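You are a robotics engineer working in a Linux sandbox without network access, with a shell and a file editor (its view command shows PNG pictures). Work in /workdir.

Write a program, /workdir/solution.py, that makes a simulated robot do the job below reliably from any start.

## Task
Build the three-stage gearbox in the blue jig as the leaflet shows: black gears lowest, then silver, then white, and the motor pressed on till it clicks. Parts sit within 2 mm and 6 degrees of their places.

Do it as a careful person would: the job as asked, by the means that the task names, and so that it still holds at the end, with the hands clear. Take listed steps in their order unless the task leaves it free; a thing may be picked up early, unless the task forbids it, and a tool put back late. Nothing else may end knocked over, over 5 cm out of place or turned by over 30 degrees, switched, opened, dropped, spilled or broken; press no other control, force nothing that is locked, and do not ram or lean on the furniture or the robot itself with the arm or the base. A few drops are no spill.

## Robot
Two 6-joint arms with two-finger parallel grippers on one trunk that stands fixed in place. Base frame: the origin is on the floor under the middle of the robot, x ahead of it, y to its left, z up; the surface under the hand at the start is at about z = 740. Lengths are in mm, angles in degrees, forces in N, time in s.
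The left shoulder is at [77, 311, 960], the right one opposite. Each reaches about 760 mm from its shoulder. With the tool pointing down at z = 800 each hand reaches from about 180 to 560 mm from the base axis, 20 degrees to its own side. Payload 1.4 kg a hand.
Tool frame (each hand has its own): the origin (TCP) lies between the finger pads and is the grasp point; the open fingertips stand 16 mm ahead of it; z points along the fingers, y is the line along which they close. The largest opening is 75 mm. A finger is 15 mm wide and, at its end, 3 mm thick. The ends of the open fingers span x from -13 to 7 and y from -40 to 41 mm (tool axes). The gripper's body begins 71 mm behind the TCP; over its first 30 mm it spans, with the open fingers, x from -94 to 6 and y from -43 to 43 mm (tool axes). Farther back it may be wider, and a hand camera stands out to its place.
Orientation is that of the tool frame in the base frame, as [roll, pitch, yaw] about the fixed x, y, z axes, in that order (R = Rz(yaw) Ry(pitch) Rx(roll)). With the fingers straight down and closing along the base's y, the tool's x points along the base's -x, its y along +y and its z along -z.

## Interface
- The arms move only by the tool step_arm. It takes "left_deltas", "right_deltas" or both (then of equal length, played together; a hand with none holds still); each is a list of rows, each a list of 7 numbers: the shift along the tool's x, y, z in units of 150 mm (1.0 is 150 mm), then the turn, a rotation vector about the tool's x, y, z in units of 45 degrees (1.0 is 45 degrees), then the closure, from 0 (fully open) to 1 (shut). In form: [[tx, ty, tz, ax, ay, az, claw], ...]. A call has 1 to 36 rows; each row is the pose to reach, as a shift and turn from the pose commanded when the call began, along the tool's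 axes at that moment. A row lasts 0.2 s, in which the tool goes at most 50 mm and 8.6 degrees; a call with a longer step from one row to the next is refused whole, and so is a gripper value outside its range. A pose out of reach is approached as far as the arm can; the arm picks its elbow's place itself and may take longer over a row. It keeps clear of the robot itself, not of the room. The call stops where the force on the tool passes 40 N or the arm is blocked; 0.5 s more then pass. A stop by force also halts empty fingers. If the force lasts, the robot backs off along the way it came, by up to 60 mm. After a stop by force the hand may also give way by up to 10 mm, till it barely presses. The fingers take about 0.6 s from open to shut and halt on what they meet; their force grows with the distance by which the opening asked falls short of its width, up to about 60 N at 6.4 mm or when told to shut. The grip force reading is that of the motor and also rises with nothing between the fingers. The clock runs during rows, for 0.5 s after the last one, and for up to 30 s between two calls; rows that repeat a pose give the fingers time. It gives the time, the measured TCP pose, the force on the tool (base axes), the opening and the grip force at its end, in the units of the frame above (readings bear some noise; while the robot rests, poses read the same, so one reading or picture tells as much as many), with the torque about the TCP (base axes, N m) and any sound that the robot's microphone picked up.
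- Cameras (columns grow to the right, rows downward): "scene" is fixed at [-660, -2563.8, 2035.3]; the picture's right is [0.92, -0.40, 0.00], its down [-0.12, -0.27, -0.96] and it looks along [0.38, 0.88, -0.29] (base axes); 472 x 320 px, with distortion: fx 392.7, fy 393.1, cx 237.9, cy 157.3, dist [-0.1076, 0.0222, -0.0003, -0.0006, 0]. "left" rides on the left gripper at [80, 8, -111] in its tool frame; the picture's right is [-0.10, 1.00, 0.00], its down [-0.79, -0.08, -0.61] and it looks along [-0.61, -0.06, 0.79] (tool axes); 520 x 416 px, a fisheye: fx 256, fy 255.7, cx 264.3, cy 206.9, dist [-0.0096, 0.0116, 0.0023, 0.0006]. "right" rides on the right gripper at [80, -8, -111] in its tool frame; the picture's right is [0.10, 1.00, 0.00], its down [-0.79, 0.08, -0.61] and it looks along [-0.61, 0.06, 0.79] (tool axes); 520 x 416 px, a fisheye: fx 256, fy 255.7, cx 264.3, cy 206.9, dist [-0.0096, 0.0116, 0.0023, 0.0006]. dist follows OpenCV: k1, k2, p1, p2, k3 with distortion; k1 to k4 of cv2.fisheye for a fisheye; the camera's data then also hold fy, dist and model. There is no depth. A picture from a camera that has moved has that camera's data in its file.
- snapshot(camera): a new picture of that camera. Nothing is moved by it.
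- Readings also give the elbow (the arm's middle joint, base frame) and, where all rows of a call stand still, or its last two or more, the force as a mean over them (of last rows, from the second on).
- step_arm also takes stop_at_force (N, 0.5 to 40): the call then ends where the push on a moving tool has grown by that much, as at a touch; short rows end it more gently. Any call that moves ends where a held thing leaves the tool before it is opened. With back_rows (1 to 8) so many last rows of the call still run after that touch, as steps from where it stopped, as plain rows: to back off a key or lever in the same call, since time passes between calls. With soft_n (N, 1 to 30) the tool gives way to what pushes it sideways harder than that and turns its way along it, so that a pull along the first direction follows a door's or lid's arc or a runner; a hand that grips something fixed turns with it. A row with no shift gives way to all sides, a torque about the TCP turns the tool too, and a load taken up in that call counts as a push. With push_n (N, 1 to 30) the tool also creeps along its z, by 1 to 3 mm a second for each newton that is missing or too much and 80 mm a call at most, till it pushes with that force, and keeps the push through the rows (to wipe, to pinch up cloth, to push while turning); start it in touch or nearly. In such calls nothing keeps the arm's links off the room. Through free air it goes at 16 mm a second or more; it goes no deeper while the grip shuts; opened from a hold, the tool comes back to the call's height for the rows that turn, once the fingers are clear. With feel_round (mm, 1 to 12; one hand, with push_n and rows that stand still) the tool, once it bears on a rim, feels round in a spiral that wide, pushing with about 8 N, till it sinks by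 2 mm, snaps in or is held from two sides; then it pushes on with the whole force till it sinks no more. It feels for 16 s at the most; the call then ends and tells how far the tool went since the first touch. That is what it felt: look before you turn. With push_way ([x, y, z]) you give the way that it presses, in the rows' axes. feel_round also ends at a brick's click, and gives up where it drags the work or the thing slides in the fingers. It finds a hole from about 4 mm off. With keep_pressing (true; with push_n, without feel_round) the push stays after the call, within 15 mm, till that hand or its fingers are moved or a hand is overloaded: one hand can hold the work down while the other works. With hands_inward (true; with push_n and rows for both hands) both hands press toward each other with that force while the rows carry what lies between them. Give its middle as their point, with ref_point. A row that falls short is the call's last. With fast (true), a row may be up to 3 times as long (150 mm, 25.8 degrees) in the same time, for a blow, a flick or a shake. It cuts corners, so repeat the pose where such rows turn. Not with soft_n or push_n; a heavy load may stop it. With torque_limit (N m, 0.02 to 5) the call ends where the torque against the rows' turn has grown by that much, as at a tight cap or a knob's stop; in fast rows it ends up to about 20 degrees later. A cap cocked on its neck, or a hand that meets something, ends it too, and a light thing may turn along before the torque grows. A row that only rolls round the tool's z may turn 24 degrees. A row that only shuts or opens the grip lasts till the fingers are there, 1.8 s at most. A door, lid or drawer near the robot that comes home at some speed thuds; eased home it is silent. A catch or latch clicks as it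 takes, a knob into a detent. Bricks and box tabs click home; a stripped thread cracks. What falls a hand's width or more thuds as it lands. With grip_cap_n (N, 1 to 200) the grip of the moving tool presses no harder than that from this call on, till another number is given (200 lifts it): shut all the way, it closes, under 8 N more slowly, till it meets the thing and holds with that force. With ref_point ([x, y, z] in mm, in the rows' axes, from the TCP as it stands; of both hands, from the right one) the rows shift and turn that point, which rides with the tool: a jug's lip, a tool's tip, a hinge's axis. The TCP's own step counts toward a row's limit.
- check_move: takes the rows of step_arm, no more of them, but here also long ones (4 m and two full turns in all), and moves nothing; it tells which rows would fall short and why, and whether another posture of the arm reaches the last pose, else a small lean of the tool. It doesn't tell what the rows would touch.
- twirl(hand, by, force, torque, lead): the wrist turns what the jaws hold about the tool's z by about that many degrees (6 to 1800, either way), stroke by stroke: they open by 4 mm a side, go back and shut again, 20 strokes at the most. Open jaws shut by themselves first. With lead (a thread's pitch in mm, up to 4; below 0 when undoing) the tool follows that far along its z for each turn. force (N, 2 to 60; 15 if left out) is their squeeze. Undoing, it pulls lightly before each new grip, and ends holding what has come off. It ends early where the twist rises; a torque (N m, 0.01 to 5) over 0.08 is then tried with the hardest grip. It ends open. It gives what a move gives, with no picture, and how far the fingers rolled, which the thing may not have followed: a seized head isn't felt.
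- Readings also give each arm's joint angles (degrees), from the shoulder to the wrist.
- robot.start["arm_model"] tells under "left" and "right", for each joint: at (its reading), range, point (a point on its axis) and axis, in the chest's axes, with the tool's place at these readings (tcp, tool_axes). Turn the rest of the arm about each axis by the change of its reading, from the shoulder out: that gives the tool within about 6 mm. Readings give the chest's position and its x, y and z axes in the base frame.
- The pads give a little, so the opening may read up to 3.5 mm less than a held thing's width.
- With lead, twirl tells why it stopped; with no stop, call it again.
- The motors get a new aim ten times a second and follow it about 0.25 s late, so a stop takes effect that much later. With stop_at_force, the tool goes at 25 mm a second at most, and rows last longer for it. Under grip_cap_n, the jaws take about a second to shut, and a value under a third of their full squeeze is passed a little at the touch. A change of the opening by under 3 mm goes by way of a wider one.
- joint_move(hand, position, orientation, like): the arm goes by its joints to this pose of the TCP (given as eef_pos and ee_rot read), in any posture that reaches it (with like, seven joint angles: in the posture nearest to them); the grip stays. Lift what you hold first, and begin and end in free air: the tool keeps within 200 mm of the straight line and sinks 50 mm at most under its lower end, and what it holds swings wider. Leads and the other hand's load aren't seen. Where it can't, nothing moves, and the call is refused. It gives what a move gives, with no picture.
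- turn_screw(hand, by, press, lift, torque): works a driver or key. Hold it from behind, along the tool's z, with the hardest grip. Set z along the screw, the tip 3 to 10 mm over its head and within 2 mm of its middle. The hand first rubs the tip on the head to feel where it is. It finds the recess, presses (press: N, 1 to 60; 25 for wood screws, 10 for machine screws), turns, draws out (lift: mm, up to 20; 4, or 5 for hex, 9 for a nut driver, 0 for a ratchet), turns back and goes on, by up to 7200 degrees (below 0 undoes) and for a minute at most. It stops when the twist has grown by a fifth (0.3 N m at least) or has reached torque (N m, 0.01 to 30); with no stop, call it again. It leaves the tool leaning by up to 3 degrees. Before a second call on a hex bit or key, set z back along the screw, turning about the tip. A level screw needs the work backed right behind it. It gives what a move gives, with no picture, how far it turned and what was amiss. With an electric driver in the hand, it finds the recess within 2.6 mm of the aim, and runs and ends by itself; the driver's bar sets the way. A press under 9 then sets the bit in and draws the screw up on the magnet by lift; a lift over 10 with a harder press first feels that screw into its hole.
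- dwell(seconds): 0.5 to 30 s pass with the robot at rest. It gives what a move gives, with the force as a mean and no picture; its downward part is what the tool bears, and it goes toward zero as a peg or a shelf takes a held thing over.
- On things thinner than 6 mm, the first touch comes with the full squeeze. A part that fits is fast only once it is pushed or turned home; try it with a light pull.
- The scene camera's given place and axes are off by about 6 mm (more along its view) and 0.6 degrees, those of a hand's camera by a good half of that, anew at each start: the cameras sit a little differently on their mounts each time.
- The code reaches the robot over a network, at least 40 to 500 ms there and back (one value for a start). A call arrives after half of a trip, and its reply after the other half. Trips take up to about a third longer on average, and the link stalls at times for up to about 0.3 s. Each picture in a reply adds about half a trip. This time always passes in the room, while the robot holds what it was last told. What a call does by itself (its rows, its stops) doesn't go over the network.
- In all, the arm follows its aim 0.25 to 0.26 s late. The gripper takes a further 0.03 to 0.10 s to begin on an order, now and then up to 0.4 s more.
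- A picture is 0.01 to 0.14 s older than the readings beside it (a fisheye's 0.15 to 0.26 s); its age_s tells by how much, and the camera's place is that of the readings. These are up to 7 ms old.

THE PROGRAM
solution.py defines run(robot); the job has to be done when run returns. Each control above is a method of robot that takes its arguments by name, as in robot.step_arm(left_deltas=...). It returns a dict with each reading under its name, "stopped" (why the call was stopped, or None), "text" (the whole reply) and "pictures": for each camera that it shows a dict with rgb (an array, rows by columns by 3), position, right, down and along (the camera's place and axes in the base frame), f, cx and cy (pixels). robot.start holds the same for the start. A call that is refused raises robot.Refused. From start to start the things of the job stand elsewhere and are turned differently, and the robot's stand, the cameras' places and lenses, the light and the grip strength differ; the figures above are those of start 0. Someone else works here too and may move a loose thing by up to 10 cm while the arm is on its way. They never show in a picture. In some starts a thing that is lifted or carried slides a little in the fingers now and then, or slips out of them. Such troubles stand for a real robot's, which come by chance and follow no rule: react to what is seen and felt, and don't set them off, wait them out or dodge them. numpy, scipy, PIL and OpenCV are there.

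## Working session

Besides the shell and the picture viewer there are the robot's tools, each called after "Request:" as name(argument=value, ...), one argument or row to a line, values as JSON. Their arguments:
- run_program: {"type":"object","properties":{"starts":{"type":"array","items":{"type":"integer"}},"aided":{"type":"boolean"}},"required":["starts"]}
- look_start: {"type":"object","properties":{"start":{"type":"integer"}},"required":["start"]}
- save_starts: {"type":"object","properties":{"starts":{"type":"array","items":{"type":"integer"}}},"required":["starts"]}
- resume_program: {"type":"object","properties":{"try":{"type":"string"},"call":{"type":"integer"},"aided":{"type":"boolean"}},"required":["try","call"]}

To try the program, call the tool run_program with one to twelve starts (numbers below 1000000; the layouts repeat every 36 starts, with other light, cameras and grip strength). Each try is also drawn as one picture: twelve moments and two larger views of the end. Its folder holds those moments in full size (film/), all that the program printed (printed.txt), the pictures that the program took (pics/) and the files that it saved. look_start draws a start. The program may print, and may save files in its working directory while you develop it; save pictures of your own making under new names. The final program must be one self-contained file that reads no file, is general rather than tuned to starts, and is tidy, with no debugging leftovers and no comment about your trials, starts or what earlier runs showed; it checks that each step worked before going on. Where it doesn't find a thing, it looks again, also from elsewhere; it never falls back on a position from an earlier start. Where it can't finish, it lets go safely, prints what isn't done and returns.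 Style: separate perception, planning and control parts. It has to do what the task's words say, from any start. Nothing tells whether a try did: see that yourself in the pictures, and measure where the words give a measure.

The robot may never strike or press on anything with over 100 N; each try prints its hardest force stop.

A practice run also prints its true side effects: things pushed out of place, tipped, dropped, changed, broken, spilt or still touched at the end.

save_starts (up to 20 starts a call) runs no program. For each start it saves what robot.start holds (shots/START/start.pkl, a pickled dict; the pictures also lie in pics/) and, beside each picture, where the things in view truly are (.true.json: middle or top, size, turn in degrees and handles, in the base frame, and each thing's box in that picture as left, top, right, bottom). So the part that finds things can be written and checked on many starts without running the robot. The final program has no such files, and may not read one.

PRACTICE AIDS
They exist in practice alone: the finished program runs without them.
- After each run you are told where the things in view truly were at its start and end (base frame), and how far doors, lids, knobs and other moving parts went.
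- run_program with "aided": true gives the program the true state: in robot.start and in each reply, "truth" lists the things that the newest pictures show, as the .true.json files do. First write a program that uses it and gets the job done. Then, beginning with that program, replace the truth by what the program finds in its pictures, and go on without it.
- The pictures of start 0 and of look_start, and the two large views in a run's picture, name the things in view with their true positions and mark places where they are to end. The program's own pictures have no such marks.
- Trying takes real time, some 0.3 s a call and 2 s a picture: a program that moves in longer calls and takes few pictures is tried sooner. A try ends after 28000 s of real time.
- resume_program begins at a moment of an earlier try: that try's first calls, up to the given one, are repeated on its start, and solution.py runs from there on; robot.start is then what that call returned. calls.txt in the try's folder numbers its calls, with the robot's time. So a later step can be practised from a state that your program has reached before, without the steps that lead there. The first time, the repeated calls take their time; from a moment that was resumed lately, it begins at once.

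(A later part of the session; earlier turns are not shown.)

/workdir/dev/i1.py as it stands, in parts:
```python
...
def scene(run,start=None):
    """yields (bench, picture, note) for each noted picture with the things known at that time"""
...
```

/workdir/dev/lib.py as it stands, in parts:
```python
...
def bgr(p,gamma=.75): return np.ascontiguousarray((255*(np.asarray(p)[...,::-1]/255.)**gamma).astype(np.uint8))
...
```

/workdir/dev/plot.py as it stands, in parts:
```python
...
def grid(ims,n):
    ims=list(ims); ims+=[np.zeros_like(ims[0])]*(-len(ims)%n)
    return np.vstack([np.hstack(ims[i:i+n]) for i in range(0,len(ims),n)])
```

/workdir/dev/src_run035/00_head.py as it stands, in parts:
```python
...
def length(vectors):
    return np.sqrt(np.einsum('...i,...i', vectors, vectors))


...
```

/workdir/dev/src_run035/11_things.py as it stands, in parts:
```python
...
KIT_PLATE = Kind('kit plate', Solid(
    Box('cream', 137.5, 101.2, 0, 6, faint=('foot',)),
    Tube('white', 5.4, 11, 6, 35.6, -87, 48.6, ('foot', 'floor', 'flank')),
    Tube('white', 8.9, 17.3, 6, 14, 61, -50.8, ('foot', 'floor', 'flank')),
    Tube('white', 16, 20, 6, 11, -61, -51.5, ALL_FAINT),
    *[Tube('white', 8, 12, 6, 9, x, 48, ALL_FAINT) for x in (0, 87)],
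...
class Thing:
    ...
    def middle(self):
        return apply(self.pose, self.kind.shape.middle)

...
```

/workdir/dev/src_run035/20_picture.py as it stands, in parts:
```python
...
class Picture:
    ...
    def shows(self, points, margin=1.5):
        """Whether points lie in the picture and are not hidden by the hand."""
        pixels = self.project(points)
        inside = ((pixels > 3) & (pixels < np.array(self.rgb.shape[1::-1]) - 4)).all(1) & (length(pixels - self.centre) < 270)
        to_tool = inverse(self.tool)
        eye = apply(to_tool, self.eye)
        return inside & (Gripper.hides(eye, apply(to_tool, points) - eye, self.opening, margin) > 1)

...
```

```bash
cd /workdir; sed -n 1,110p src/40_arm.py; cat dev/lib.py; cat dev/i11.py; cat dev/build.py
```

```text
# ================================================================ control

class Drive:
    """What an arm's motors have been told, and how far they rest behind it.

    A joint stops short by its friction, against the way it last went, and sags under the load
    in the hand. Both are learnt from the moves, and so is the command itself, which the robot
    changes when a move is stopped or falls short.
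    """
    STIFFNESS = np.array([80, 76, 76, 11, 10, 10])
    SAG = np.array([0, -.13, -.12, 0, 0, 0])
    SCATTER = np.array([.15, .35, .5, .3, .2, .15])

    def __init__(self, chain, q):
        self.chain, self.command = chain, q.copy()
        self.friction, self.mass = np.array([.38, 1.38, .88, .68, .6, .68]), 0.0
        self.belief = Belief()
        self.belief.reset(self, np.diag([.1] * 6 + [0] * 7) ** 2)

    def correct(self, change):
        self.friction = self.friction + change[:6]
        self.command = self.command - change[6:12]
        self.mass += change[12]

    def sag(self, q):
        """The lag of each joint under one kilogram in the hand."""
        lever = self.chain.jacobian(q, self.chain.tool(q)[:3, 3])[2] / RAD / 1000
        return 9.81 * lever / self.STIFFNESS / RAD

    def aim(self, q, direction=0):
        """The command under which joints that go in a direction come to rest at q."""
        return q + self.friction * direction + self.SAG + self.mass * self.sag(q)

    def learn(self, q, direction, lead):
        """Learns from where joints came to rest, under a command that led the present one."""
        went = direction != 0
        rows = np.c_[np.diag(direction), np.eye(6), self.sag(q)]
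        residual = np.clip(self.command + lead - self.aim(q, direction), -2.5, 2.5)
        self.belief.update(rows[went], residual[went], np.diag(self.SCATTER[went] ** 2))

    def load(self, mass):
        self.mass = mass
        self.belief.fade(self, slice(12, 13), np.zeros(1), (0.15 * mass) ** 2)

    def lose_track(self, q):
        self.command = self.aim(q)
        self.belief.fade(self, slice(6, 12), np.zeros(6), self.friction ** 2)


class Arm:
    """Moves one arm by joint paths, and leaves its motors slack within their friction."""
    ROW_SHIFT, ROW_TURN, MOST_ROWS = 46.0, 8.0, 36
    LEAST_BEND, EASY_BEND = 14, 24
    PULSE_START, PULSE_GAIN = np.array([.72, 1.6, 1.1, .8, .78, .75]), 0.7
    PULSE_SCATTER = np.array([.12, .3, .35, .09, .07, .1])

    def __init__(self, robot, name, belief):
        self.robot, self.name = robot, name
        self.side = 1 if name == 'left' else -1
        model = robot.start['arm_model'][name]
        self.chain = Chain(model, np.round(robot.start['chest position']))
        self.q, self.play = self.chain.angles(model['at']), np.zeros(6)
        mount = inverse(self.stated_tool(robot.start)) @ Picture.stated_pose(robot.start['pictures'][name])
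        self.sensor = Sensor(self.chain, self.q, mount, belief)
        self.drive = Drive(self.chain, self.q)
        self.pulse_start = np.tile(self.PULSE_START, (2, 1))
        self.dip_lack, self.asked_opening, self.heard = 0.2, Gripper.WIDEST, ''
        self.read(robot.start)

    def stated_tool(self, reply):
        roll, pitch, yaw = reply[self.name + '_ee_rot']
        return shift(*reply[self.name + '_eef_pos']) @ turn('z', yaw) @ turn('y', pitch) @ turn('x', roll)

    def read(self, reply, direction=np.zeros(6)):
        """Takes the angles from a reply, sharpened by the finer reading of the tool's pose."""
        self.reply = reply
        self.opening = reply[self.name + '_gripper_width']
        q, tool = self.chain.angles(reply[self.name + '_joint angles']), self.stated_tool(reply)
        weights = np.array([.4] * 3 + [.7] * 3)
        jacobian = self.chain.jacobian(q, tool[:3, 3]) * weights[:, None]
        error = difference(tool, self.chain.tool(q)) * weights
        q = q + np.linalg.solve(jacobian.T @ jacobian + np.eye(6), jacobian.T @ error)
        crossed = (q - self.q) * (abs(q - self.q) > 0.12) / Sensor.HALF_PLAY
        self.play = np.where(direction, direction, np.clip(self.play + crossed, -1, 1))
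        self.q = q
        self.sensor.moved_to(q, self.play)

    def call(self, control, **arguments):
        """Calls one of the robot's controls, and listens."""
        try:
            reply = getattr(self.robot, control)(**arguments)
        except self.robot.Refused as refusal:
            raise Setback(f'the robot refused: {refusal}') from refusal
        self.heard += str(reply.get('heard') or '')
        return reply

    @property
    def clicked(self):
        return 'snap' in self.heard or 'click' in self.heard

    def tool(self):
        """Where the tool truly is."""
        return self.sensor.present_tool()

    def picture(self):
        """A picture taken once the joints have stopped creeping."""
        for _ in range(3):
            before = self.tool()
import os; os.environ['OMP_NUM_THREADS']=os.environ['OPENBLAS_NUM_THREADS']='1'
import sys,glob,pickle,time,json; sys.path.insert(0,'/workdir/dev')
for _f in sorted(glob.glob('/workdir/src/*.py')): exec(compile(open(_f).read(),_f,'exec'))
from plot import grid,plot
np.set_printoptions(precision=2,suppress=True,linewidth=200)
def mkpic(data,sen,play,opening):
    p=Picture(data,sen,opening); p.q=data['q']; p.play=play; p.place(); return p
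def load(run,start=None):
    st,log,notes=pickle.load(open(f'/workdir/runs/{run}/rec.pkl','rb'))
    st0=load_start(start) if start else st; arms={n:Arm(FakeStart(st0),n,Belief()) for n in('right','left')}; last=dict(left=st,right=st)
    for l in log:
        if isinstance(l[2],dict):
            for n in arms:
                if n+'_eef_pos' in l[2]: last[n]=l[2]
            for n,p in (l[2].get('pictures') or {}).items():
                p['rgb']=cv2.imdecode(p['rgb'],1)
                if n in arms: arms[n].read(last[n]); p['q']=arms[n].q
    return st,log,notes
def bgr(p,gamma=.75): return np.ascontiguousarray((255*(np.asarray(p)[...,::-1]/255.)**gamma).astype(np.uint8))
class FakeStart:
    def __init__(s,st): s.start=st
def setup(run):
    st,log,notes=load(run); B=Belief(); arms={n:Arm(FakeStart(st),n,B) for n in('right','left')}
    pics=[]
    for n in notes:
        rep=log[n[2]][2]; p=mkpic(rep['pictures'][n[1]],arms[n[1]].sensor,n[3],n[4]); p.tag=n[0]; p.name=n[1]; p.truth=rep.get('truth'); pics.append(p)
    return B,arms,pics
def draw(p,things,sc=3,half=75,gamma=.75,text='',others=None,c=None):
    uv=np.vstack([visible_edges(p,t,[o for o in (others or things) if o is not t])[0] for t in things])
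    if c is None: c=p.project(apply(things[0].pose,things[0].kind.shape.middle))
    c=np.clip(np.array(c).astype(int),half,[520-half,416-half]); x0,y0=c-half
    im=cv2.resize(bgr(p.rgb[y0:y0+2*half,x0:x0+2*half],gamma),None,fx=sc,fy=sc,interpolation=cv2.INTER_CUBIC)
    for u in ((uv-[x0,y0]+.5)*sc-.5): cv2.circle(im,(int(round(u[0])),int(round(u[1]))),1 if sc>2.5 else 0,(0,0,255),-1)
    im=np.ascontiguousarray(im[::-1,::-1]); cv2.putText(im,text,(3,16),0,.5,(0,255,255),1); return im
RUNS=['011_start0','011_start1','011_start5']+[f'012_start{s}' for s in(2,3,4,7,10,14,16,17,18,20,22)]
def ready(run):
    B,arms,pics=setup(run); vals,J=pickle.load(open('/workdir/dev/calibs.pkl','rb'))[run]
    for n,a in arms.items(): a.sensor.values[:]=vals[n]
    for p in pics: p.place()
    return B,arms,pics,J
def truths(pics):
    th={}
    for p in pics:
        for t in p.truth or []: th[(t['name'],tuple(t['centre']))]=t
    return list(th.values())
def orthoT(pics,T,x0,x1,y0,y1,res,pw=8):
    X,Y=np.meshgrid(np.arange(x0,x1,res),np.arange(y1,y0,-res)); P=apply(T,np.dstack([X,Y,0*X]).reshape(-1,3)); acc=np.zeros((len(P),3)); W=np.zeros(len(P))
    for p in pics:
        d=length(P-p.eye); w=p.shows(P,4)*((p.eye[2]-P[:,2])/d**2*300)**pw
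        im=cv2.remap(p.rgb,p.project(P).reshape(*X.shape,2).astype(np.float32),None,cv2.INTER_CUBIC).reshape(-1,3); acc+=im*w[:,None]; W+=w
    return np.clip(acc/(W[:,None]+1e-30),0,255).reshape(*X.shape,3)
KN={'gear cover':COVER,'ball bearing':BEARING,'output spindle':SPINDLE,'planet carrier':CARRIER,'geared motor':MOTOR,'gear tray':TRAY,'leaflet':LEAFLET,**{k.name+" gear":k for k in RINGS},**{c+" planet gear":PLANET for c in PLANET_SHADES}}
def truth_thing(t):
    k=KN[t['name']]; return Thing(k,shift(*t['centre'][:2],t['foot_top_z'][0])@turn('z',t['yaw']+(90 if k in(SPINDLE,CARRIER,LEAFLET) else 0)))
def rows_for(B,p,t): return B.rows((t,np.eye(6)),(p.sensor,-p.sensor.camera_jacobian(p,t.pose[:3,3])))
KINDS={**{k.name:k for k in [JIG,KIT_PLATE,TRAY,LEAFLET,*PARTS]},**{c+' planet':PLANET for c in PLANET_SHADES}}
def shots(run,start=None):
    st,log,notes=load(run,start); st0=load_start(start) if start else st; B=Belief(); arms={n:Arm(FakeStart(st0),n,B) for n in('right','left')}; out=[]
    import copy
    for n in notes:
        if not isinstance(n,dict): continue
        sen=copy.copy(arms[n['arm']].sensor); sen.values=n['values']; rep=log[n['call']][2]
        p=mkpic(rep['pictures'][n['arm']],sen,n['play'],n['opening']); p.tag=n['tag']; p.name=n['arm']; p.truth=rep.get('truth'); p.things=[Thing(KINDS[k],T) for k,T in n['things']]; p.call=n['call']; out.append(p)
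    return out
def crop(p,sc=3,half=60,marks=True,gamma=.75):
    c=p.project(p.things[-1].middle()) if p.things else p.project(apply(p.tool,[0,0,14]))
    ts=p.things if marks and p.things else [Thing(PLANET,shift(z=-1000))]
    return draw(p,ts,sc,half,gamma,f'{p.call} {p.tag}',c=c)
def load_start(run):
    st=pickle.load(open(f'/workdir/runs/{run}/rec.pkl','rb'))[0]; return st
"""replay the first survey with the final calibration; compare with truth"""
from i1 import *
cv2.setNumThreads(1)
KN = {'gear cover': COVER, 'ball bearing': BEARING, 'output spindle': SPINDLE, 'planet carrier': CARRIER, 'geared motor': MOTOR, **{k.name + ' gear': k for k in RINGS}, **{c + ' planet gear': PLANET for c in PLANET_SHADES}}
def go(run):
    S=[]; ps=[]; tr={}
    for n,make in scene(run):
        S.append((n,make))
        if n['tag']=='inspect': break
    last={n['arm']:n['values'] for n,_ in S}
    for n,make in S[:12]:
        b,p=make(); p.sensor.values[:]=last[n['arm']]; p.place(); ps.append(p)
        for u in p.truth or []:
            if u['name'] in KN: tr[(u['name'],tuple(u['centre']))]=u
    if not tr:
        import json,glob
        for f in glob.glob('/workdir/shots/%s/pics/*.true.json'%run.split('start')[1]):
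            for u in json.load(open(f))['things']:
                if u['name'] in KN: tr[(u['name'],tuple(u['centre']))]=u
        if run=='035_start27': tr[0]=dict(name='white ring gear',centre=[248,-195,750],tilt=0)
    b,_=S[-1][1]()
    for t in b.loose_parts(): b.forget(t)
    b.table=Table(); G=Finder(b,ps).find_parts(); K=[g.thing for g in G]; out=[]
    for u in tr.values():
        c=[t for t in K if t.kind is KN[u['name']]]; t=min(c,key=lambda t:length(t.middle()-u['centre']),default=None)
        d=length((t.middle()-u['centre'])[:2]) if t else 999
        if d>14: out.append('%s %s t%.0f: d%.0f'%(u['name'],u['centre'],u['tilt'],d))
    print(run,len(tr),len(K),out,[t.middle()[:2].round() for t in K if t.kind is RINGS[2]],flush=True)
if __name__=='__main__':
    from multiprocessing import Pool
    with Pool(2) as P: P.map(go,sys.argv[1:],1)
"""build.py [extra dev files]: src/*.py (+ extras, + recorder) -> solution.py ; 'final' = no extras"""
import sys,glob
def source(): return ''.join(open(f).read() for f in sorted(glob.glob('/workdir/src/*.py')))
if __name__=='__main__':
    s=source()
    if sys.argv[1:]!=['final']:
        for f in sys.argv[1:]+['rec']: s+='\n\n'+open(f'/workdir/dev/{f}.py').read()
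    open('/workdir/solution.py','w').write(s); compile(s,'solution.py','exec'); print(s.count('\n'),'lines')
```

```bash
cd /workdir/dev; cat i1.py; cat p7.py; cat j3.py | head -50; sed -n 1,80p tr.py; grep -n "plan\|GONE\|SURVEY\|PRINT\|== " ../runs/038_start233/printed.txt | cut -c1-170 | head -70
```

```text
from lib import *
import copy
def scene(run,start=None):
    """yields (bench, picture, note) for each noted picture with the things known at that time"""
    st,log,notes=load(run,start); st0=load_start(start) if start else st
    for n in notes:
        if not isinstance(n,dict) or 'known' not in n: continue
        def make(n=n):
            b=Bench(); a=Arm(FakeStart(st0),n['arm'],b.belief); s=a.sensor; s.values=n['values'].copy(); b.belief.reset(s,np.diag((Sensor.SPREAD*.03)**2))
            p=mkpic(log[n['call']][2]['pictures'][n['arm']],s,n['play'],n['opening']); s.q,s.play=p.q,p.play; p.truth=log[n['call']][2].get('truth'); p.call=n['call']
            b.table.widen([[200,-700],[900,-700],[900,700],[200,700]])
            for k,T,held,fitted in n['known']:
                t=b.add(Thing(KINDS[k],inverse(s.present_tool())@T if held else T,s if held else None,fitted=fitted),[.3]*6 if fitted or KINDS[k] not in PARTS else Bench.UPRIGHT)
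            return b,p
        yield n,make
if __name__=='__main__':
    ims=[]
    for run in sys.argv[1:]:
        for n,make in scene(run):
            if n['tag']!='inspect' or not n['things']: continue
            b,p=make(); kind=KINDS[n['things'][0][0]]; f=Finder(b,[p]); at=n['things'][0][1][:3,3]
            found=sorted(f.find([kind]),key=lambda t:length(t.middle()-at))
            if not found: print(run,p.call,'none'); continue
            t=found[0]; g=f.adopted[t]; s=''
            keep=t.place
            for r,pl in [(r,r.thing.place) for r in g.rivals][:0]:
                t.place=pl; b.belief.reset(t,np.diag((Bench.UPRIGHT if r.upright else Bench.TILTED)**2)); fit=b.fit(p,t); s+=' [%.0f/%.0f %.0f>%.0f d%.2f s%.2f n%d]'%(tilt_of(r.thing.place),heading(r.thing.place[:3,0]),r.gain,heading(fit.pose[:3,0]),r.density,fit.support,fit.count)
            f.sharpen(t); u=min([u for u in p.truth if KN.get(u['name']) is kind],key=lambda u:length(t.middle()-u['centre']))
            print(run,p.call,kind.name,'true yaw %.0f tilt %.0f'%(u['yaw'],u['tilt']),'-> %.0f %.0f'%(heading(t.pose[:3,0]),tilt_of(t.pose)),s)
            ims.append(draw(p,[t],3 if kind.shape.radius<20 else 1.875,50 if kind.shape.radius<20 else 80,text=f'{run} {p.call}'))
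    cv2.imwrite('/workdir/view/a.png',grid(ims,5))
from i1 import *
for run,call,xy in (('034_start158',568,(389,-326)),('034_start149',None,(775,-325))):
  for n,make in scene(run):
    if n['call']+1==call or call is None and n['tag']=='inspect' and n['call']>380:
        b,p=make(); st=load(run)[0]; arms=[Arm(FakeStart(st),k,b.belief) for k in('right','left')]; arms[n['arm']=='left'].sensor=p.sensor; P=Planner(b,arms)
        t=min(b.loose_parts(),key=lambda t:length(t.middle()[:2]-xy)); jig=b.things[0]
        for wary in (False,True):
            t0=time.time(); pl=P.plan(t,jig.pose@shift(0,16,94),np.zeros(2),0,wary); print(run,t.middle(),wary,'%.1f'%pl.cost,pl.arm.name,pl.stroke,'pitch %.0f'%(180-tilt_of(t.pose@pl.grasp)),Gripper.lowest(t.pose@pl.grasp),'%.1fs'%(time.time()-t0))
        break
"""j3.py RUN x y [max]: crops of a table point in all pictures that show it"""
from i1 import *
run=sys.argv[1]; pt=np.array([float(sys.argv[2]),float(sys.argv[3]),745]); ims=[]
for n,make in scene(run):
    b,p=make()
    if length(pt-p.eye)<float(os.environ.get('D',420)) and p.shows(pt[None],8)[0]:
        c=np.clip(p.project(pt).astype(int),40,[480,376]); im=bgr(p.rgb[c[1]-40:c[1]+40,c[0]-40:c[0]+40],float(os.environ.get("G",.55)))
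        im=np.ascontiguousarray(cv2.resize(im,None,fx=3,fy=3,interpolation=cv2.INTER_CUBIC)[::-1,::-1]); cv2.putText(im,'%d %s %.0f'%(n['call']+1,n['tag'][:5],length(pt-p.eye)),(3,16),0,.5,(0,255,255),1); ims.append(im)
        if len(ims)>=int((sys.argv[4:] or [24])[0]): break
cv2.imwrite('/workdir/view/a.png',grid(ims,6))
import sys, time
RESUME = None
CAP = 2400
T = dict(robot=None, out=open('trace.txt', 'w'), n=0)
KN = {'gear cover': COVER, 'ball bearing': BEARING, 'output spindle': SPINDLE, 'planet carrier': CARRIER, 'geared motor': MOTOR, 'gear tray': TRAY, 'leaflet': LEAFLET, **{k.name + ' gear': k for k in RINGS}, **{c + ' planet gear': PLANET for c in PLANET_SHADES}}
def say(*a): print('%4d' % (T['robot'].base + len(T['robot'].log)), *a, file=T['out'], flush=True)
def hook(cls, name):
    def deco(g):
        f = getattr(cls, name); setattr(cls, name, lambda *a, **k: g(f, *a, **k))
    return deco
def truth_of(t):
    rep = next((l[2] for l in T['robot'].log[::-1] if l[0] == 'snapshot'), {})
    c = [u for u in rep.get('truth') or [] if KN.get(u['name']) is t.kind]
    if not c: return ''
    u = min(c, key=lambda u: length(t.middle() - u['centre']))
    return 'TRUE %s %s z%.0f yaw %.0f tilt %.0f' % (u['name'][:2], u['centre'][:2], u['foot_top_z'][0], u['yaw'], u['tilt'])
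def pose_of(p): return '%s yaw %.1f tilt %.1f' % (p[:3, 3].round(1), heading(p[:3, 0]), tilt_of(p))
@hook(Arm, 'call')
def _(f, a, c, **k):
    r = f(a, c, **k)
    if r.get('heard'): say('  HEARD', r['heard'])
    if r.get('clock', 0) > CAP: raise TimeoutError('clock cap')
    return r
@hook(Arm, 'picture')
def _(f, a):
    p = f(a); r = T['robot']; p.note = dict(tag=sys._getframe(2).f_code.co_name, arm=a.name, call=len(r.log) - 1, play=a.play.copy(), opening=a.opening, values=a.sensor.values.copy(), things=[], fits=[], known=[(t.kind.name, t.pose.copy(), bool(t.holder), t.fitted) for t in T['bench'].things])
    if p.note['tag'] == 'look_at_stack' or sys._getframe(3).f_code.co_name == 'has_gone_home': p.note['tag'] = sys._getframe(3).f_code.co_name
    r.notes.append(p.note); return p
@hook(Bench, 'observe')
def _(f, b, p, t, *r, **k):
    fit = f(b, p, t, *r, **k); ok = fit.good
    p.note['things'].append((t.kind.name, t.pose.copy())); p.note['values'] = p.sensor.values.copy(); p.note['fits'].append((fit.support, fit.surprise))
    if p.note['tag'] != 'pictures' or not ok: say('     see', p.note['tag'], t.kind.name, '%.2f/%.0f' % (fit.support, fit.surprise), '' if ok else 'BAD', *([pose_of(t.pose), truth_of(t)] if t.holder or not t.fitted and t.kind in PARTS or t.kind.period == 120 else []))
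    return fit
@hook(Bench, 'fit')
def _(f, b, p, t, *a): fit = f(b, p, t, *a); T['fits'] = T.get('fits', [])[-1:] + [fit]; return fit
@hook(Bench, 'allow_slide')
def _(f, b, t, d): T['slid'] = d > 1; f(b, t, d)
@hook(Bench, 'follow_grip')
def _(f, b, p, t):
    before = t.pose; f(b, p, t); h, s = T['fits']; p.note['things'].append((t.kind.name, t.pose.copy())); p.note['values'] = p.sensor.values.copy(); p.note['fits'].append((h.support, h.surprise))
    say('     held', t.kind.name, '%.2f/%.0f %.2f' % (h.support, h.surprise, s.support), 'SLID' if T['slid'] else '', difference(t.pose, before).round(1), pose_of(t.pose), truth_of(t))
@hook(Bench, 'misplacement')
def _(f, b, p, t):
    fit, s = f(b, p, t); say('   SEAT', t.kind.name, '%.2f/%.1f' % (fit.support, s), difference(fit.pose, t.pose), pose_of(t.pose), truth_of(t)); p.note['things'].append((t.kind.name, fit.pose.copy())); p.note['fits'].append((fit.support, s))
    return fit, s
@hook(Bench, 'touch_floor')
def _(f, b, t, s): say('    floor %.1f' % (Gripper.lowest(s.present_tool())[2] - t.pose[2, 3])); f(b, t, s)
@hook(Bench, 'take')
def _(f, b, t, s): say('    take %s tips %.1f' % (t.kind.name, Gripper.lowest(s.present_tool())[2] - t.pose[2, 3])); f(b, t, s)
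@hook(Arm, 'settle')
def _(f, a, goal, point, *r, **k):
    n = len(T['robot'].log); e0 = a.error(goal, point); e = f(a, goal, point, *r, **k); say('     settle %.2f in %d' % (e, len(T['robot'].log) - n), e0, a.error(goal, point)); return e
def state():
    s = T['fitter']; return (s.arm.error(s.tool_over(T['seat'], 0), s.tip()) if s.holding and T.get('seat') else s.arm.tool()[:3, 3])
@hook(Arm, 'dip')
def _(f, a, point, depth, **k): z = a.tool()[2, 3]; f(a, point, depth, **k); say('    dip %.1f -> %.1f' % (depth, z - a.tool()[2, 3]), '' if k else state(), 'lack %.2f' % a.dip_lack)
@hook(Arm, 'press')
def _(f, a, point, force, **k):
    try: f(a, point, force, **k)
    finally: say('    press', force, state(), a.clicked)
@hook(Arm, 'grip')
def _(f, a, opening): s = state(); f(a, opening); say('    grip %.1f -> %.1f' % (opening, a.opening), s)
@hook(Arm, 'send')
def _(f, a, *r, **k):
    try: f(a, *r, **k)
    except Setback: say('  STOP', a.q, a.reply['text'].split('chest axes')[1][60:400], '|', a.reply['text'].split('clock')[0][:300]); raise
@hook(Planner, 'plan')
def _(f, s, part, goal, *r):
    p = f(s, part, goal, *r); say('  plan', part.kind.name, '%.2f' % part.shade, pose_of(part.pose), p.arm.name, 'pitch %.0f cost %.1f' % (180 - tilt_of(part.pose @ p.grasp), p.cost), '' if p.relay is None else 'RELAY ' + pose_of(p.relay), '' if p.stroke is None else 'RAKE'); return p
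@hook(Fitter, 'inspect')
def _(f, s):
    part = s.part; r = f(s)
    if not r: say('  GONE', part.kind.name, part.middle(), truth_of(part))
    return r
@hook(Fitter, 'hover')
def _(f, s, seat, entry, *r): T['seat'] = seat; say('   hover', entry, r[0][:2, 3].round(1), round(heading(r[0][:3, 0])), 'q', s.arm.q.round()); f(s, seat, entry, *r)
@hook(Fitter, 'recover')
def _(f, s, *r, **k): say(' RECOVER', k, s.holding); f(s, *r, **k)
_print = print
```

```bash
cd /workdir/dev; for s in 233 226 ; do echo "#### $s"; grep "plan \|GONE\|SURVEY\|PRINT\|== \|see inspect\|see find_near" ../runs/038_start$s/trace.txt | cut -c1-170 | head -64; done
```

```text
#### 233
  73 == STEP 1 cover clock 133 cpu 12 []
  73   plan cover 1.03 [490.4 320.6 746. ] yaw 90.0 tilt 0.0 left pitch 15 cost 0.8  
  77      see inspect cover 0.26/21 BAD [486.  321.1 750.5] yaw 80.7 tilt 14.3 TRUE ge [605.0, 273.0] z720 yaw 108 tilt 62
  81   GONE cover [490.39 320.58 765.5 ] TRUE ge [605.0, 273.0] z720 yaw 108 tilt 62
  81   plan cover 0.00 [703.4 304.2 754.2] yaw -154.9 tilt 62.0 left pitch 39 cost 32.8 RELAY [ 380. -280.  740.] yaw 120.0 tilt 0.0 
  93   GONE cover [703.44 321.43 763.4 ] TRUE ge [605.0, 273.0] z720 yaw 108 tilt 62
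  93   plan cover 1.01 [541.5 307.5 746. ] yaw 45.0 tilt 0.0 left pitch 15 cost 1.8  
  99   GONE cover [541.46 307.49 765.5 ] TRUE ge [605.0, 273.0] z720 yaw 108 tilt 62
  99   plan cover 1.39 [487.9 214.6 746. ] yaw 120.0 tilt 0.0 left pitch 15 cost 0.2  
 102      see inspect cover 0.28/4 BAD [473.2 206.5 750.2] yaw -140.2 tilt 17.8 TRUE ge [605.0, 273.0] z720 yaw 108 tilt 62
 105   GONE cover [487.94 214.62 765.5 ] TRUE ge [605.0, 273.0] z720 yaw 108 tilt 62
 105   plan cover 1.38 [472.  290.7 746. ] yaw 45.0 tilt 0.0 left pitch 15 cost 1.8  
 108      see inspect cover 0.32/4 BAD [491.7 305.7 751.2] yaw -113.2 tilt 11.9 TRUE ge [605.0, 273.0] z720 yaw 108 tilt 62
 114   GONE cover [472.02 290.72 765.5 ] TRUE ge [605.0, 273.0] z720 yaw 108 tilt 62
 114   plan cover 1.28 [378.6 406.3 759.1] yaw 60.0 tilt 62.0 left pitch 34 cost 14.8  
 117      see inspect cover 0.38/0 BAD [400.9 398.3 746. ] yaw 113.7 tilt 0.0 TRUE ge [605.0, 273.0] z720 yaw 108 tilt 62
 126   GONE cover [393.49 397.68 768.28] TRUE ge [605.0, 273.0] z720 yaw 108 tilt 62
 126   plan cover 1.01 [454.4 351.2 746. ] yaw 90.0 tilt 0.0 left pitch 15 cost 0.9  
 129      see inspect cover 0.30/1 BAD [452.1 383.3 745.5] yaw 155.4 tilt 0.0 TRUE ge [605.0, 273.0] z720 yaw 108 tilt 62
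 138   GONE cover [454.4  351.17 765.5 ] TRUE ge [605.0, 273.0] z720 yaw 108 tilt 62
 138  SURVEY
 176   plan cover 1.30 [474.4 195.5 746. ] yaw 0.0 tilt 0.0 left pitch 15 cost 1.0  
 179      see inspect cover 0.31/1 BAD [473.3 198.2 745.2] yaw 41.3 tilt 0.2 TRUE ge [605.0, 273.0] z720 yaw 108 tilt 62
 186   GONE cover [474.37 195.49 765.5 ] TRUE ge [605.0, 273.0] z720 yaw 108 tilt 62
 186   plan cover 1.05 [495.9 289.4 746. ] yaw 165.0 tilt 0.0 left pitch 15 cost 0.5  
 198   GONE cover [495.95 289.42 765.5 ] TRUE ge [605.0, 273.0] z720 yaw 108 tilt 62
 198   plan cover 1.21 [410.7 270.1 746. ] yaw 90.0 tilt 0.0 left pitch 15 cost 0.6  
 201      see inspect cover 0.34/0 BAD [406.5 279.9 745.7] yaw -131.4 tilt 16.3 TRUE ge [605.0, 273.0] z720 yaw 108 tilt 62
 210   GONE cover [410.66 270.1  765.5 ] TRUE ge [605.0, 273.0] z720 yaw 108 tilt 62
 210  SURVEY
 248   plan cover 1.13 [393.6 340.3 746. ] yaw 90.0 tilt 0.0 left pitch 15 cost 0.9  
 251      see inspect cover 0.33/1 BAD [403.3 365.1 749.7] yaw -49.6 tilt 18.5 TRUE ge [605.0, 273.0] z720 yaw 108 tilt 62
 254   GONE cover [393.59 340.32 765.5 ] TRUE ge [605.0, 273.0] z720 yaw 108 tilt 62
 254   plan cover 0.24 [608.2 272.1 740. ] yaw 75.0 tilt 0.0 left pitch 22 cost 2.6  
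 257      see inspect cover 0.57/0  [600.6 275.4 746.1] yaw 93.8 tilt 25.6 TRUE ge [605.0, 273.0] z720 yaw 108 tilt 62
 257   plan cover 0.28 [600.6 275.4 746.1] yaw 93.8 tilt 25.6 left pitch 36 cost 16.0 RELAY [ 380. -280.  740.] yaw 60.0 tilt 0.0 
 261  PRINT The cover is tried again: it is not under the hand.
 266   plan cover 0.99 [539.6 216.  746. ] yaw 60.0 tilt 0.0 left pitch 15 cost 1.3  
 269      see inspect cover 0.33/1 BAD [541.  226.3 745.4] yaw 110.9 tilt 0.2 TRUE ge [605.0, 273.0] z720 yaw 108 tilt 62
 272   GONE cover [539.58 216.01 765.5 ] TRUE ge [605.0, 273.0] z720 yaw 108 tilt 62
 272   plan cover 0.39 [589.9 275.1 754.2] yaw 64.9 tilt 62.0 left pitch 27 cost 100.0  RAKE
 275      see inspect cover 0.59/14  [588.3 270.9 753.5] yaw 51.2 tilt 59.5 TRUE ge [605.0, 273.0] z720 yaw 108 tilt 62
 275   plan cover 0.43 [588.3 270.9 753.5] yaw 51.2 tilt 59.5 left pitch 24 cost 100.0  RAKE
 285   plan cover 1.04 [570.4 286.7 759.1] yaw -90.0 tilt 62.0 left pitch 50 cost 18.8  
 288      see inspect cover 0.34/0 BAD [499.8 285.5 758.4] yaw -74.9 tilt 60.9 TRUE ge [605.0, 272.0] z719 yaw 109 tilt 61
 291   GONE cover [553.19 286.74 768.28] TRUE ge [605.0, 272.0] z719 yaw 109 tilt 61
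 291   plan cover 0.41 [588.5 274.3 754.2] yaw 64.9 tilt 62.0 left pitch 27 cost 100.0  RAKE
 294      see inspect cover 0.85/1  [587.3 271.5 755.5] yaw 109.7 tilt 60.2 TRUE ge [605.0, 272.0] z719 yaw 109 tilt 61
 294   plan cover 0.48 [587.3 271.5 755.5] yaw 109.7 tilt 60.2 left pitch 51 cost 74.3 RELAY [ 363.4 -323.3  755.5] yaw 109.7 tilt 60.2 
 298  PRINT The cover is tried again: it is not under the hand.
 306   plan cover 0.00 [454.8 411.4 760.2] yaw 94.9 tilt 62.0 left pitch 4 cost 21.3 RELAY [ 380. -320.  740.] yaw 0.0 tilt 0.0 
 309      see inspect cover 0.32/0 BAD [448.1 426.7 769.6] yaw -31.4 tilt 61.3 TRUE ge [605.0, 272.0] z721 yaw 111 tilt 62
 312   GONE cover [469.74 420.   769.4 ] TRUE ge [605.0, 272.0] z721 yaw 111 tilt 62
 312   plan cover 1.52 [528.2 437.2 760.2] yaw -25.1 tilt 62.0 left pitch 38 cost 7.7  
 321   GONE cover [528.19 419.97 769.4 ] TRUE ge [605.0, 272.0] z721 yaw 111 tilt 62
 321   plan cover 0.83 [403.8 419.5 746. ] yaw 165.0 tilt 0.0 left pitch 15 cost 0.3  
 327   GONE cover [403.78 419.51 765.5 ] TRUE ge [605.0, 272.0] z721 yaw 111 tilt 62
 327   plan cover 0.17 [581.8 282.3 763.1] yaw -0.0 tilt 62.0 left pitch 36 cost 100.0  RAKE
 330      see inspect cover 0.58/0  [598.2 269.7 748.3] yaw 83.1 tilt 32.2 TRUE ge [605.0, 272.0] z721 yaw 111 tilt 62
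 330   plan cover 0.45 [598.2 269.7 748.3] yaw 83.1 tilt 32.2 left pitch 21 cost 15.3 RELAY [ 380. -280.  740.] yaw 0.0 tilt 0.0 
 334  PRINT The cover is tried again: it is not under the hand.
 345  SURVEY
 384   plan cover 0.99 [481.  388.7 769.1] yaw -150.0 tilt 62.0 left pitch 45 cost 11.7  
 387      see inspect cover 0.32/4 BAD [457.5 352.6 767.5] yaw -75.9 tilt 64.4 TRUE ge [605.0, 272.0] z721 yaw 111 tilt 62
#### 226
  75 == STEP 1 cover clock 126 cpu 11 []
  75   plan cover 0.31 [286.5 371.7 740. ] yaw 45.0 tilt 0.0 left pitch 8 cost 0.7  
  79      see inspect cover 0.83/0  [283.7 371.9 738.9] yaw 41.3 tilt 0.4 TRUE ge [285.0, 369.0] z740 yaw 41 tilt 0
  79   plan cover 0.17 [283.7 371.9 738.9] yaw 41.3 tilt 0.4 left pitch 8 cost 0.6  
 106 == STEP 2 bearing clock 138 cpu 15 []
 106   plan bearing 0.12 [ 297.7 -359.4  740. ] yaw 0.0 tilt 0.0 right pitch 8 cost 0.1  
 110      see inspect bearing 0.91/1  [ 297.1 -358.8  740. ] yaw -0.0 tilt 0.0 TRUE ba [298.0, -358.0] z740 yaw -80 tilt 0
 110   plan bearing 0.32 [ 297.1 -358.8  740. ] yaw -0.0 tilt 0.0 right pitch 8 cost 0.1  
 139 == STEP 3 spindle clock 244 cpu 17 []
 139   plan spindle 0.00 [400.  266.4 746. ] yaw 0.0 tilt 0.0 left pitch 8 cost 0.2  
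 143      see inspect spindle 0.77/2  [400.2 264.4 744.2] yaw -7.5 tilt 0.3 TRUE ou [400.0, 263.0] z746 yaw 25 tilt 0
 143   plan spindle 0.00 [400.2 264.4 744.2] yaw -7.5 tilt 0.3 left pitch 8 cost 0.2  
 169 == STEP 4 black planet 1 clock 251 cpu 19 []
 169   plan planet -1.37 [263.8  -3.  740. ] yaw 0.0 tilt 0.0 left pitch 15 cost 0.7  
 172      see inspect planet 0.78/0  [264.   -1.3 740. ] yaw 0.0 tilt 0.0 TRUE bl [264.0, 0.0] z740 yaw -24 tilt 0
 172   plan planet -1.00 [264.   -1.3 740. ] yaw 0.0 tilt 0.0 left pitch 15 cost 0.7  
 205 == STEP 5 black planet 2 clock 251 cpu 21 []
 205   plan planet -1.09 [ 283.3 -147.9  740. ] yaw 0.0 tilt 0.0 left pitch 8 cost 0.5  
 208      see inspect planet 0.62/0  [ 287.4 -147.8  740. ] yaw 0.0 tilt 0.0 TRUE bl [285.0, -146.0] z740 yaw -149 tilt 0
 208   plan planet -1.18 [ 287.4 -147.8  740. ] yaw 0.0 tilt 0.0 left pitch 8 cost 0.5  
 236 == STEP 6 black planet 3 clock 251 cpu 24 []
 236   plan planet -1.06 [540.3 -24.1 740. ] yaw 0.0 tilt 0.0 right pitch 22 cost 1.6  
 240      see inspect planet 0.79/0  [540.8 -26.  740. ] yaw -0.0 tilt 0.0 TRUE bl [538.0, -24.0] z740 yaw -175 tilt 0
 240   plan planet -1.00 [540.8 -26.  740. ] yaw -0.0 tilt 0.0 right pitch 22 cost 1.6  
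 270 == STEP 7 black ring clock 460 cpu 26 []
 270   plan black ring -1.45 [ 277.4 -212.8  740. ] yaw 15.0 tilt 0.0 right pitch 8 cost 1.3  
 273      see inspect black ring 0.68/0  [ 275.1 -210.7  741. ] yaw 12.1 tilt 0.1 TRUE bl [275.0, -210.0] z740 yaw 13 tilt 0
 273   plan black ring -1.43 [ 275.1 -210.7  741. ] yaw 12.1 tilt 0.1 right pitch 8 cost 1.2  
 300 == STEP 8 carrier for the silver stage clock 507 cpu 29 []
 300   plan carrier 0.78 [315.9 244.4 740. ] yaw 0.0 tilt 0.0 left pitch 8 cost 0.3  
 304      see inspect carrier 0.84/1  [323.  240.1 739.5] yaw 174.3 tilt 31.0 TRUE pl [315.0, 240.0] z729 yaw -155 tilt 31
 304   plan carrier 0.79 [323.  240.1 739.5] yaw 174.3 tilt 31.0 left pitch 21 cost 2.5  
 330 == STEP 9 silver planet 1 clock 513 cpu 32 []
 330   plan planet 0.02 [ 491.2 -298.9  744. ] yaw 0.0 tilt 0.0 right pitch 15 cost 0.7  
 334      see inspect planet 0.70/0  [ 494.2 -300.7  744. ] yaw -0.0 tilt 0.0 TRUE si [493.0, -300.0] z744 yaw 14 tilt 0
 334   plan planet 0.02 [ 494.2 -300.7  744. ] yaw -0.0 tilt 0.0 right pitch 15 cost 0.7  
 364 == STEP 10 silver planet 2 clock 614 cpu 34 []
 364   plan planet 0.11 [ 381.  -151.2  740. ] yaw 0.0 tilt 0.0 right pitch 15 cost 0.7  
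 367      see inspect planet 0.67/1  [ 381.9 -148.9  740. ] yaw -0.0 tilt 0.0 TRUE si [381.0, -148.0] z740 yaw -152 tilt 0
 367   plan planet 0.27 [ 381.9 -148.9  740. ] yaw -0.0 tilt 0.0 right pitch 15 cost 0.7  
 387 == STEP 11 silver planet 3 clock 649 cpu 36 []
 387   plan planet 0.64 [357.3 163.4 746. ] yaw 0.0 tilt 0.0 left pitch 29 cost 6.5  
 400   GONE planet [357.26 163.35 750.7 ] TRUE si [358.0, 164.0] z746 yaw 7 tilt 0
 400   plan planet 1.00 [443.  -97.2 740. ] yaw 0.0 tilt 0.0 left pitch 22 cost 1.7  
 403      see inspect planet 0.79/3  [ 445.1 -100.4  740.1] yaw 0.0 tilt 0.0 TRUE wh [443.0, -100.0] z740 yaw -41 tilt 0
 403   plan planet 1.16 [ 377.1 -316.7  740. ] yaw 0.0 tilt 0.0 right pitch 8 cost 2.6  
 407      see inspect planet 0.79/1  [ 378.1 -314.   740. ] yaw -0.0 tilt 0.0 TRUE wh [378.0, -314.0] z740 yaw -155 tilt 0
 407   plan planet 1.19 [523.9  17.5 740. ] yaw 0.0 tilt 0.0 right pitch 22 cost 1.7  
 410      see inspect planet 0.67/1  [522.4  19.  740. ] yaw -0.0 tilt 0.0 TRUE wh [520.0, 19.0] z740 yaw 134 tilt 0
 410  SURVEY
 447   plan planet 0.56 [355.7 164.8 746. ] yaw 0.0 tilt 0.0 right pitch 22 cost 4.8  
 451      see inspect planet 0.94/0  [361.2 163.1 746. ] yaw 0.0 tilt 0.0 TRUE si [358.0, 164.0] z746 yaw 7 tilt 0
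 451   plan planet 0.66 [361.2 163.1 746. ] yaw 0.0 tilt 0.0 right pitch 22 cost 7.2  
 464   GONE planet [361.19 163.09 750.71] TRUE si [358.0, 164.0] z746 yaw 7 tilt 0
 464   plan planet 0.91 [524.1  17.9 740. ] yaw 0.0 tilt 0.0 right pitch 22 cost 1.7  
 468      see inspect planet 0.85/0  [522.6  19.  740. ] yaw 0.0 tilt 0.0 TRUE wh [520.0, 19.0] z740 yaw 134 tilt 0
 468   plan planet 1.12 [ 376.8 -317.   740. ] yaw 0.0 tilt 0.0 right pitch 8 cost 0.6  
 471      see inspect planet 0.73/2  [ 378.4 -314.1  740. ] yaw -0.0 tilt 0.0 TRUE wh [378.0, -314.0] z740 yaw -155 tilt 0
 471   plan planet 1.12 [444.6 -99.3 740. ] yaw 0.0 tilt 0.0 right pitch 8 cost 0.9  
 474      see inspect planet 0.88/0  [ 444.6 -100.1  740. ] yaw 0.0 tilt 0.0 TRUE wh [443.0, -100.0] z740 yaw -41 tilt 0
 474  SURVEY
 512   plan planet 1.00 [523.1  18.  740. ] yaw 0.0 tilt 0.0 right pitch 22 cost 1.7  
 516      see inspect planet 0.73/1  [522.8  18.5 740. ] yaw -0.0 tilt 0.0 TRUE wh [520.0, 19.0] z740 yaw 134 tilt 0
 516   plan planet 1.04 [ 378.6 -312.6  740. ] yaw 0.0 tilt 0.0 right pitch 8 cost 0.6  
```

```bash
cd /workdir/dev; cat v1.py; cat > v9.py <<'E'
from i1 import *
ims=[]
for run,calls in (('038_start233',None),('038_start221',None),('038_start225',None),('038_start226',None)):
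    k=0
    for n,make in scene(run):
        if n['tag']=='inspect': break
        b,p=make()
        last=n
    S=[(n,make) for n,make in scene(run)]
    bb,_=[m for n,m in S if n['tag']=='inspect'][0]()
    pl=[t for t in bb.things if t.kind is KIT_PLATE][0]
    c=[]
    for n,make in S[:12]:
        b,p=make(); c.append((length(pl.middle()-p.eye)+1000*(not p.shows(pl.middle()[None],40)[0]),p))
    c.sort(key=lambda x:x[0])
    for d,p in c[:2]: ims.append(np.ascontiguousarray(bgr(p.rgb,1)[::-1,::-1]))
cv2.imwrite('/workdir/view/a.png',grid(ims,4))
E
python3 v9.py
```

```text
from lib import *
# v1.py run:call[,call] ... -> crops of those pictures
ims=[]; half=int(os.environ.get('H',90)); sc=float(os.environ.get('S',2))
for a in sys.argv[1:]:
    run,calls=a.split(':'); P={p.call+1:p for p in shots(run)}
    for c in calls.split(','):
        p=P[int(c)]; ims.append(crop(p,sc,half,not os.environ.get('NO')))
cv2.imwrite('/workdir/view/a.png',grid(ims,int(os.environ.get('C',4))))
```

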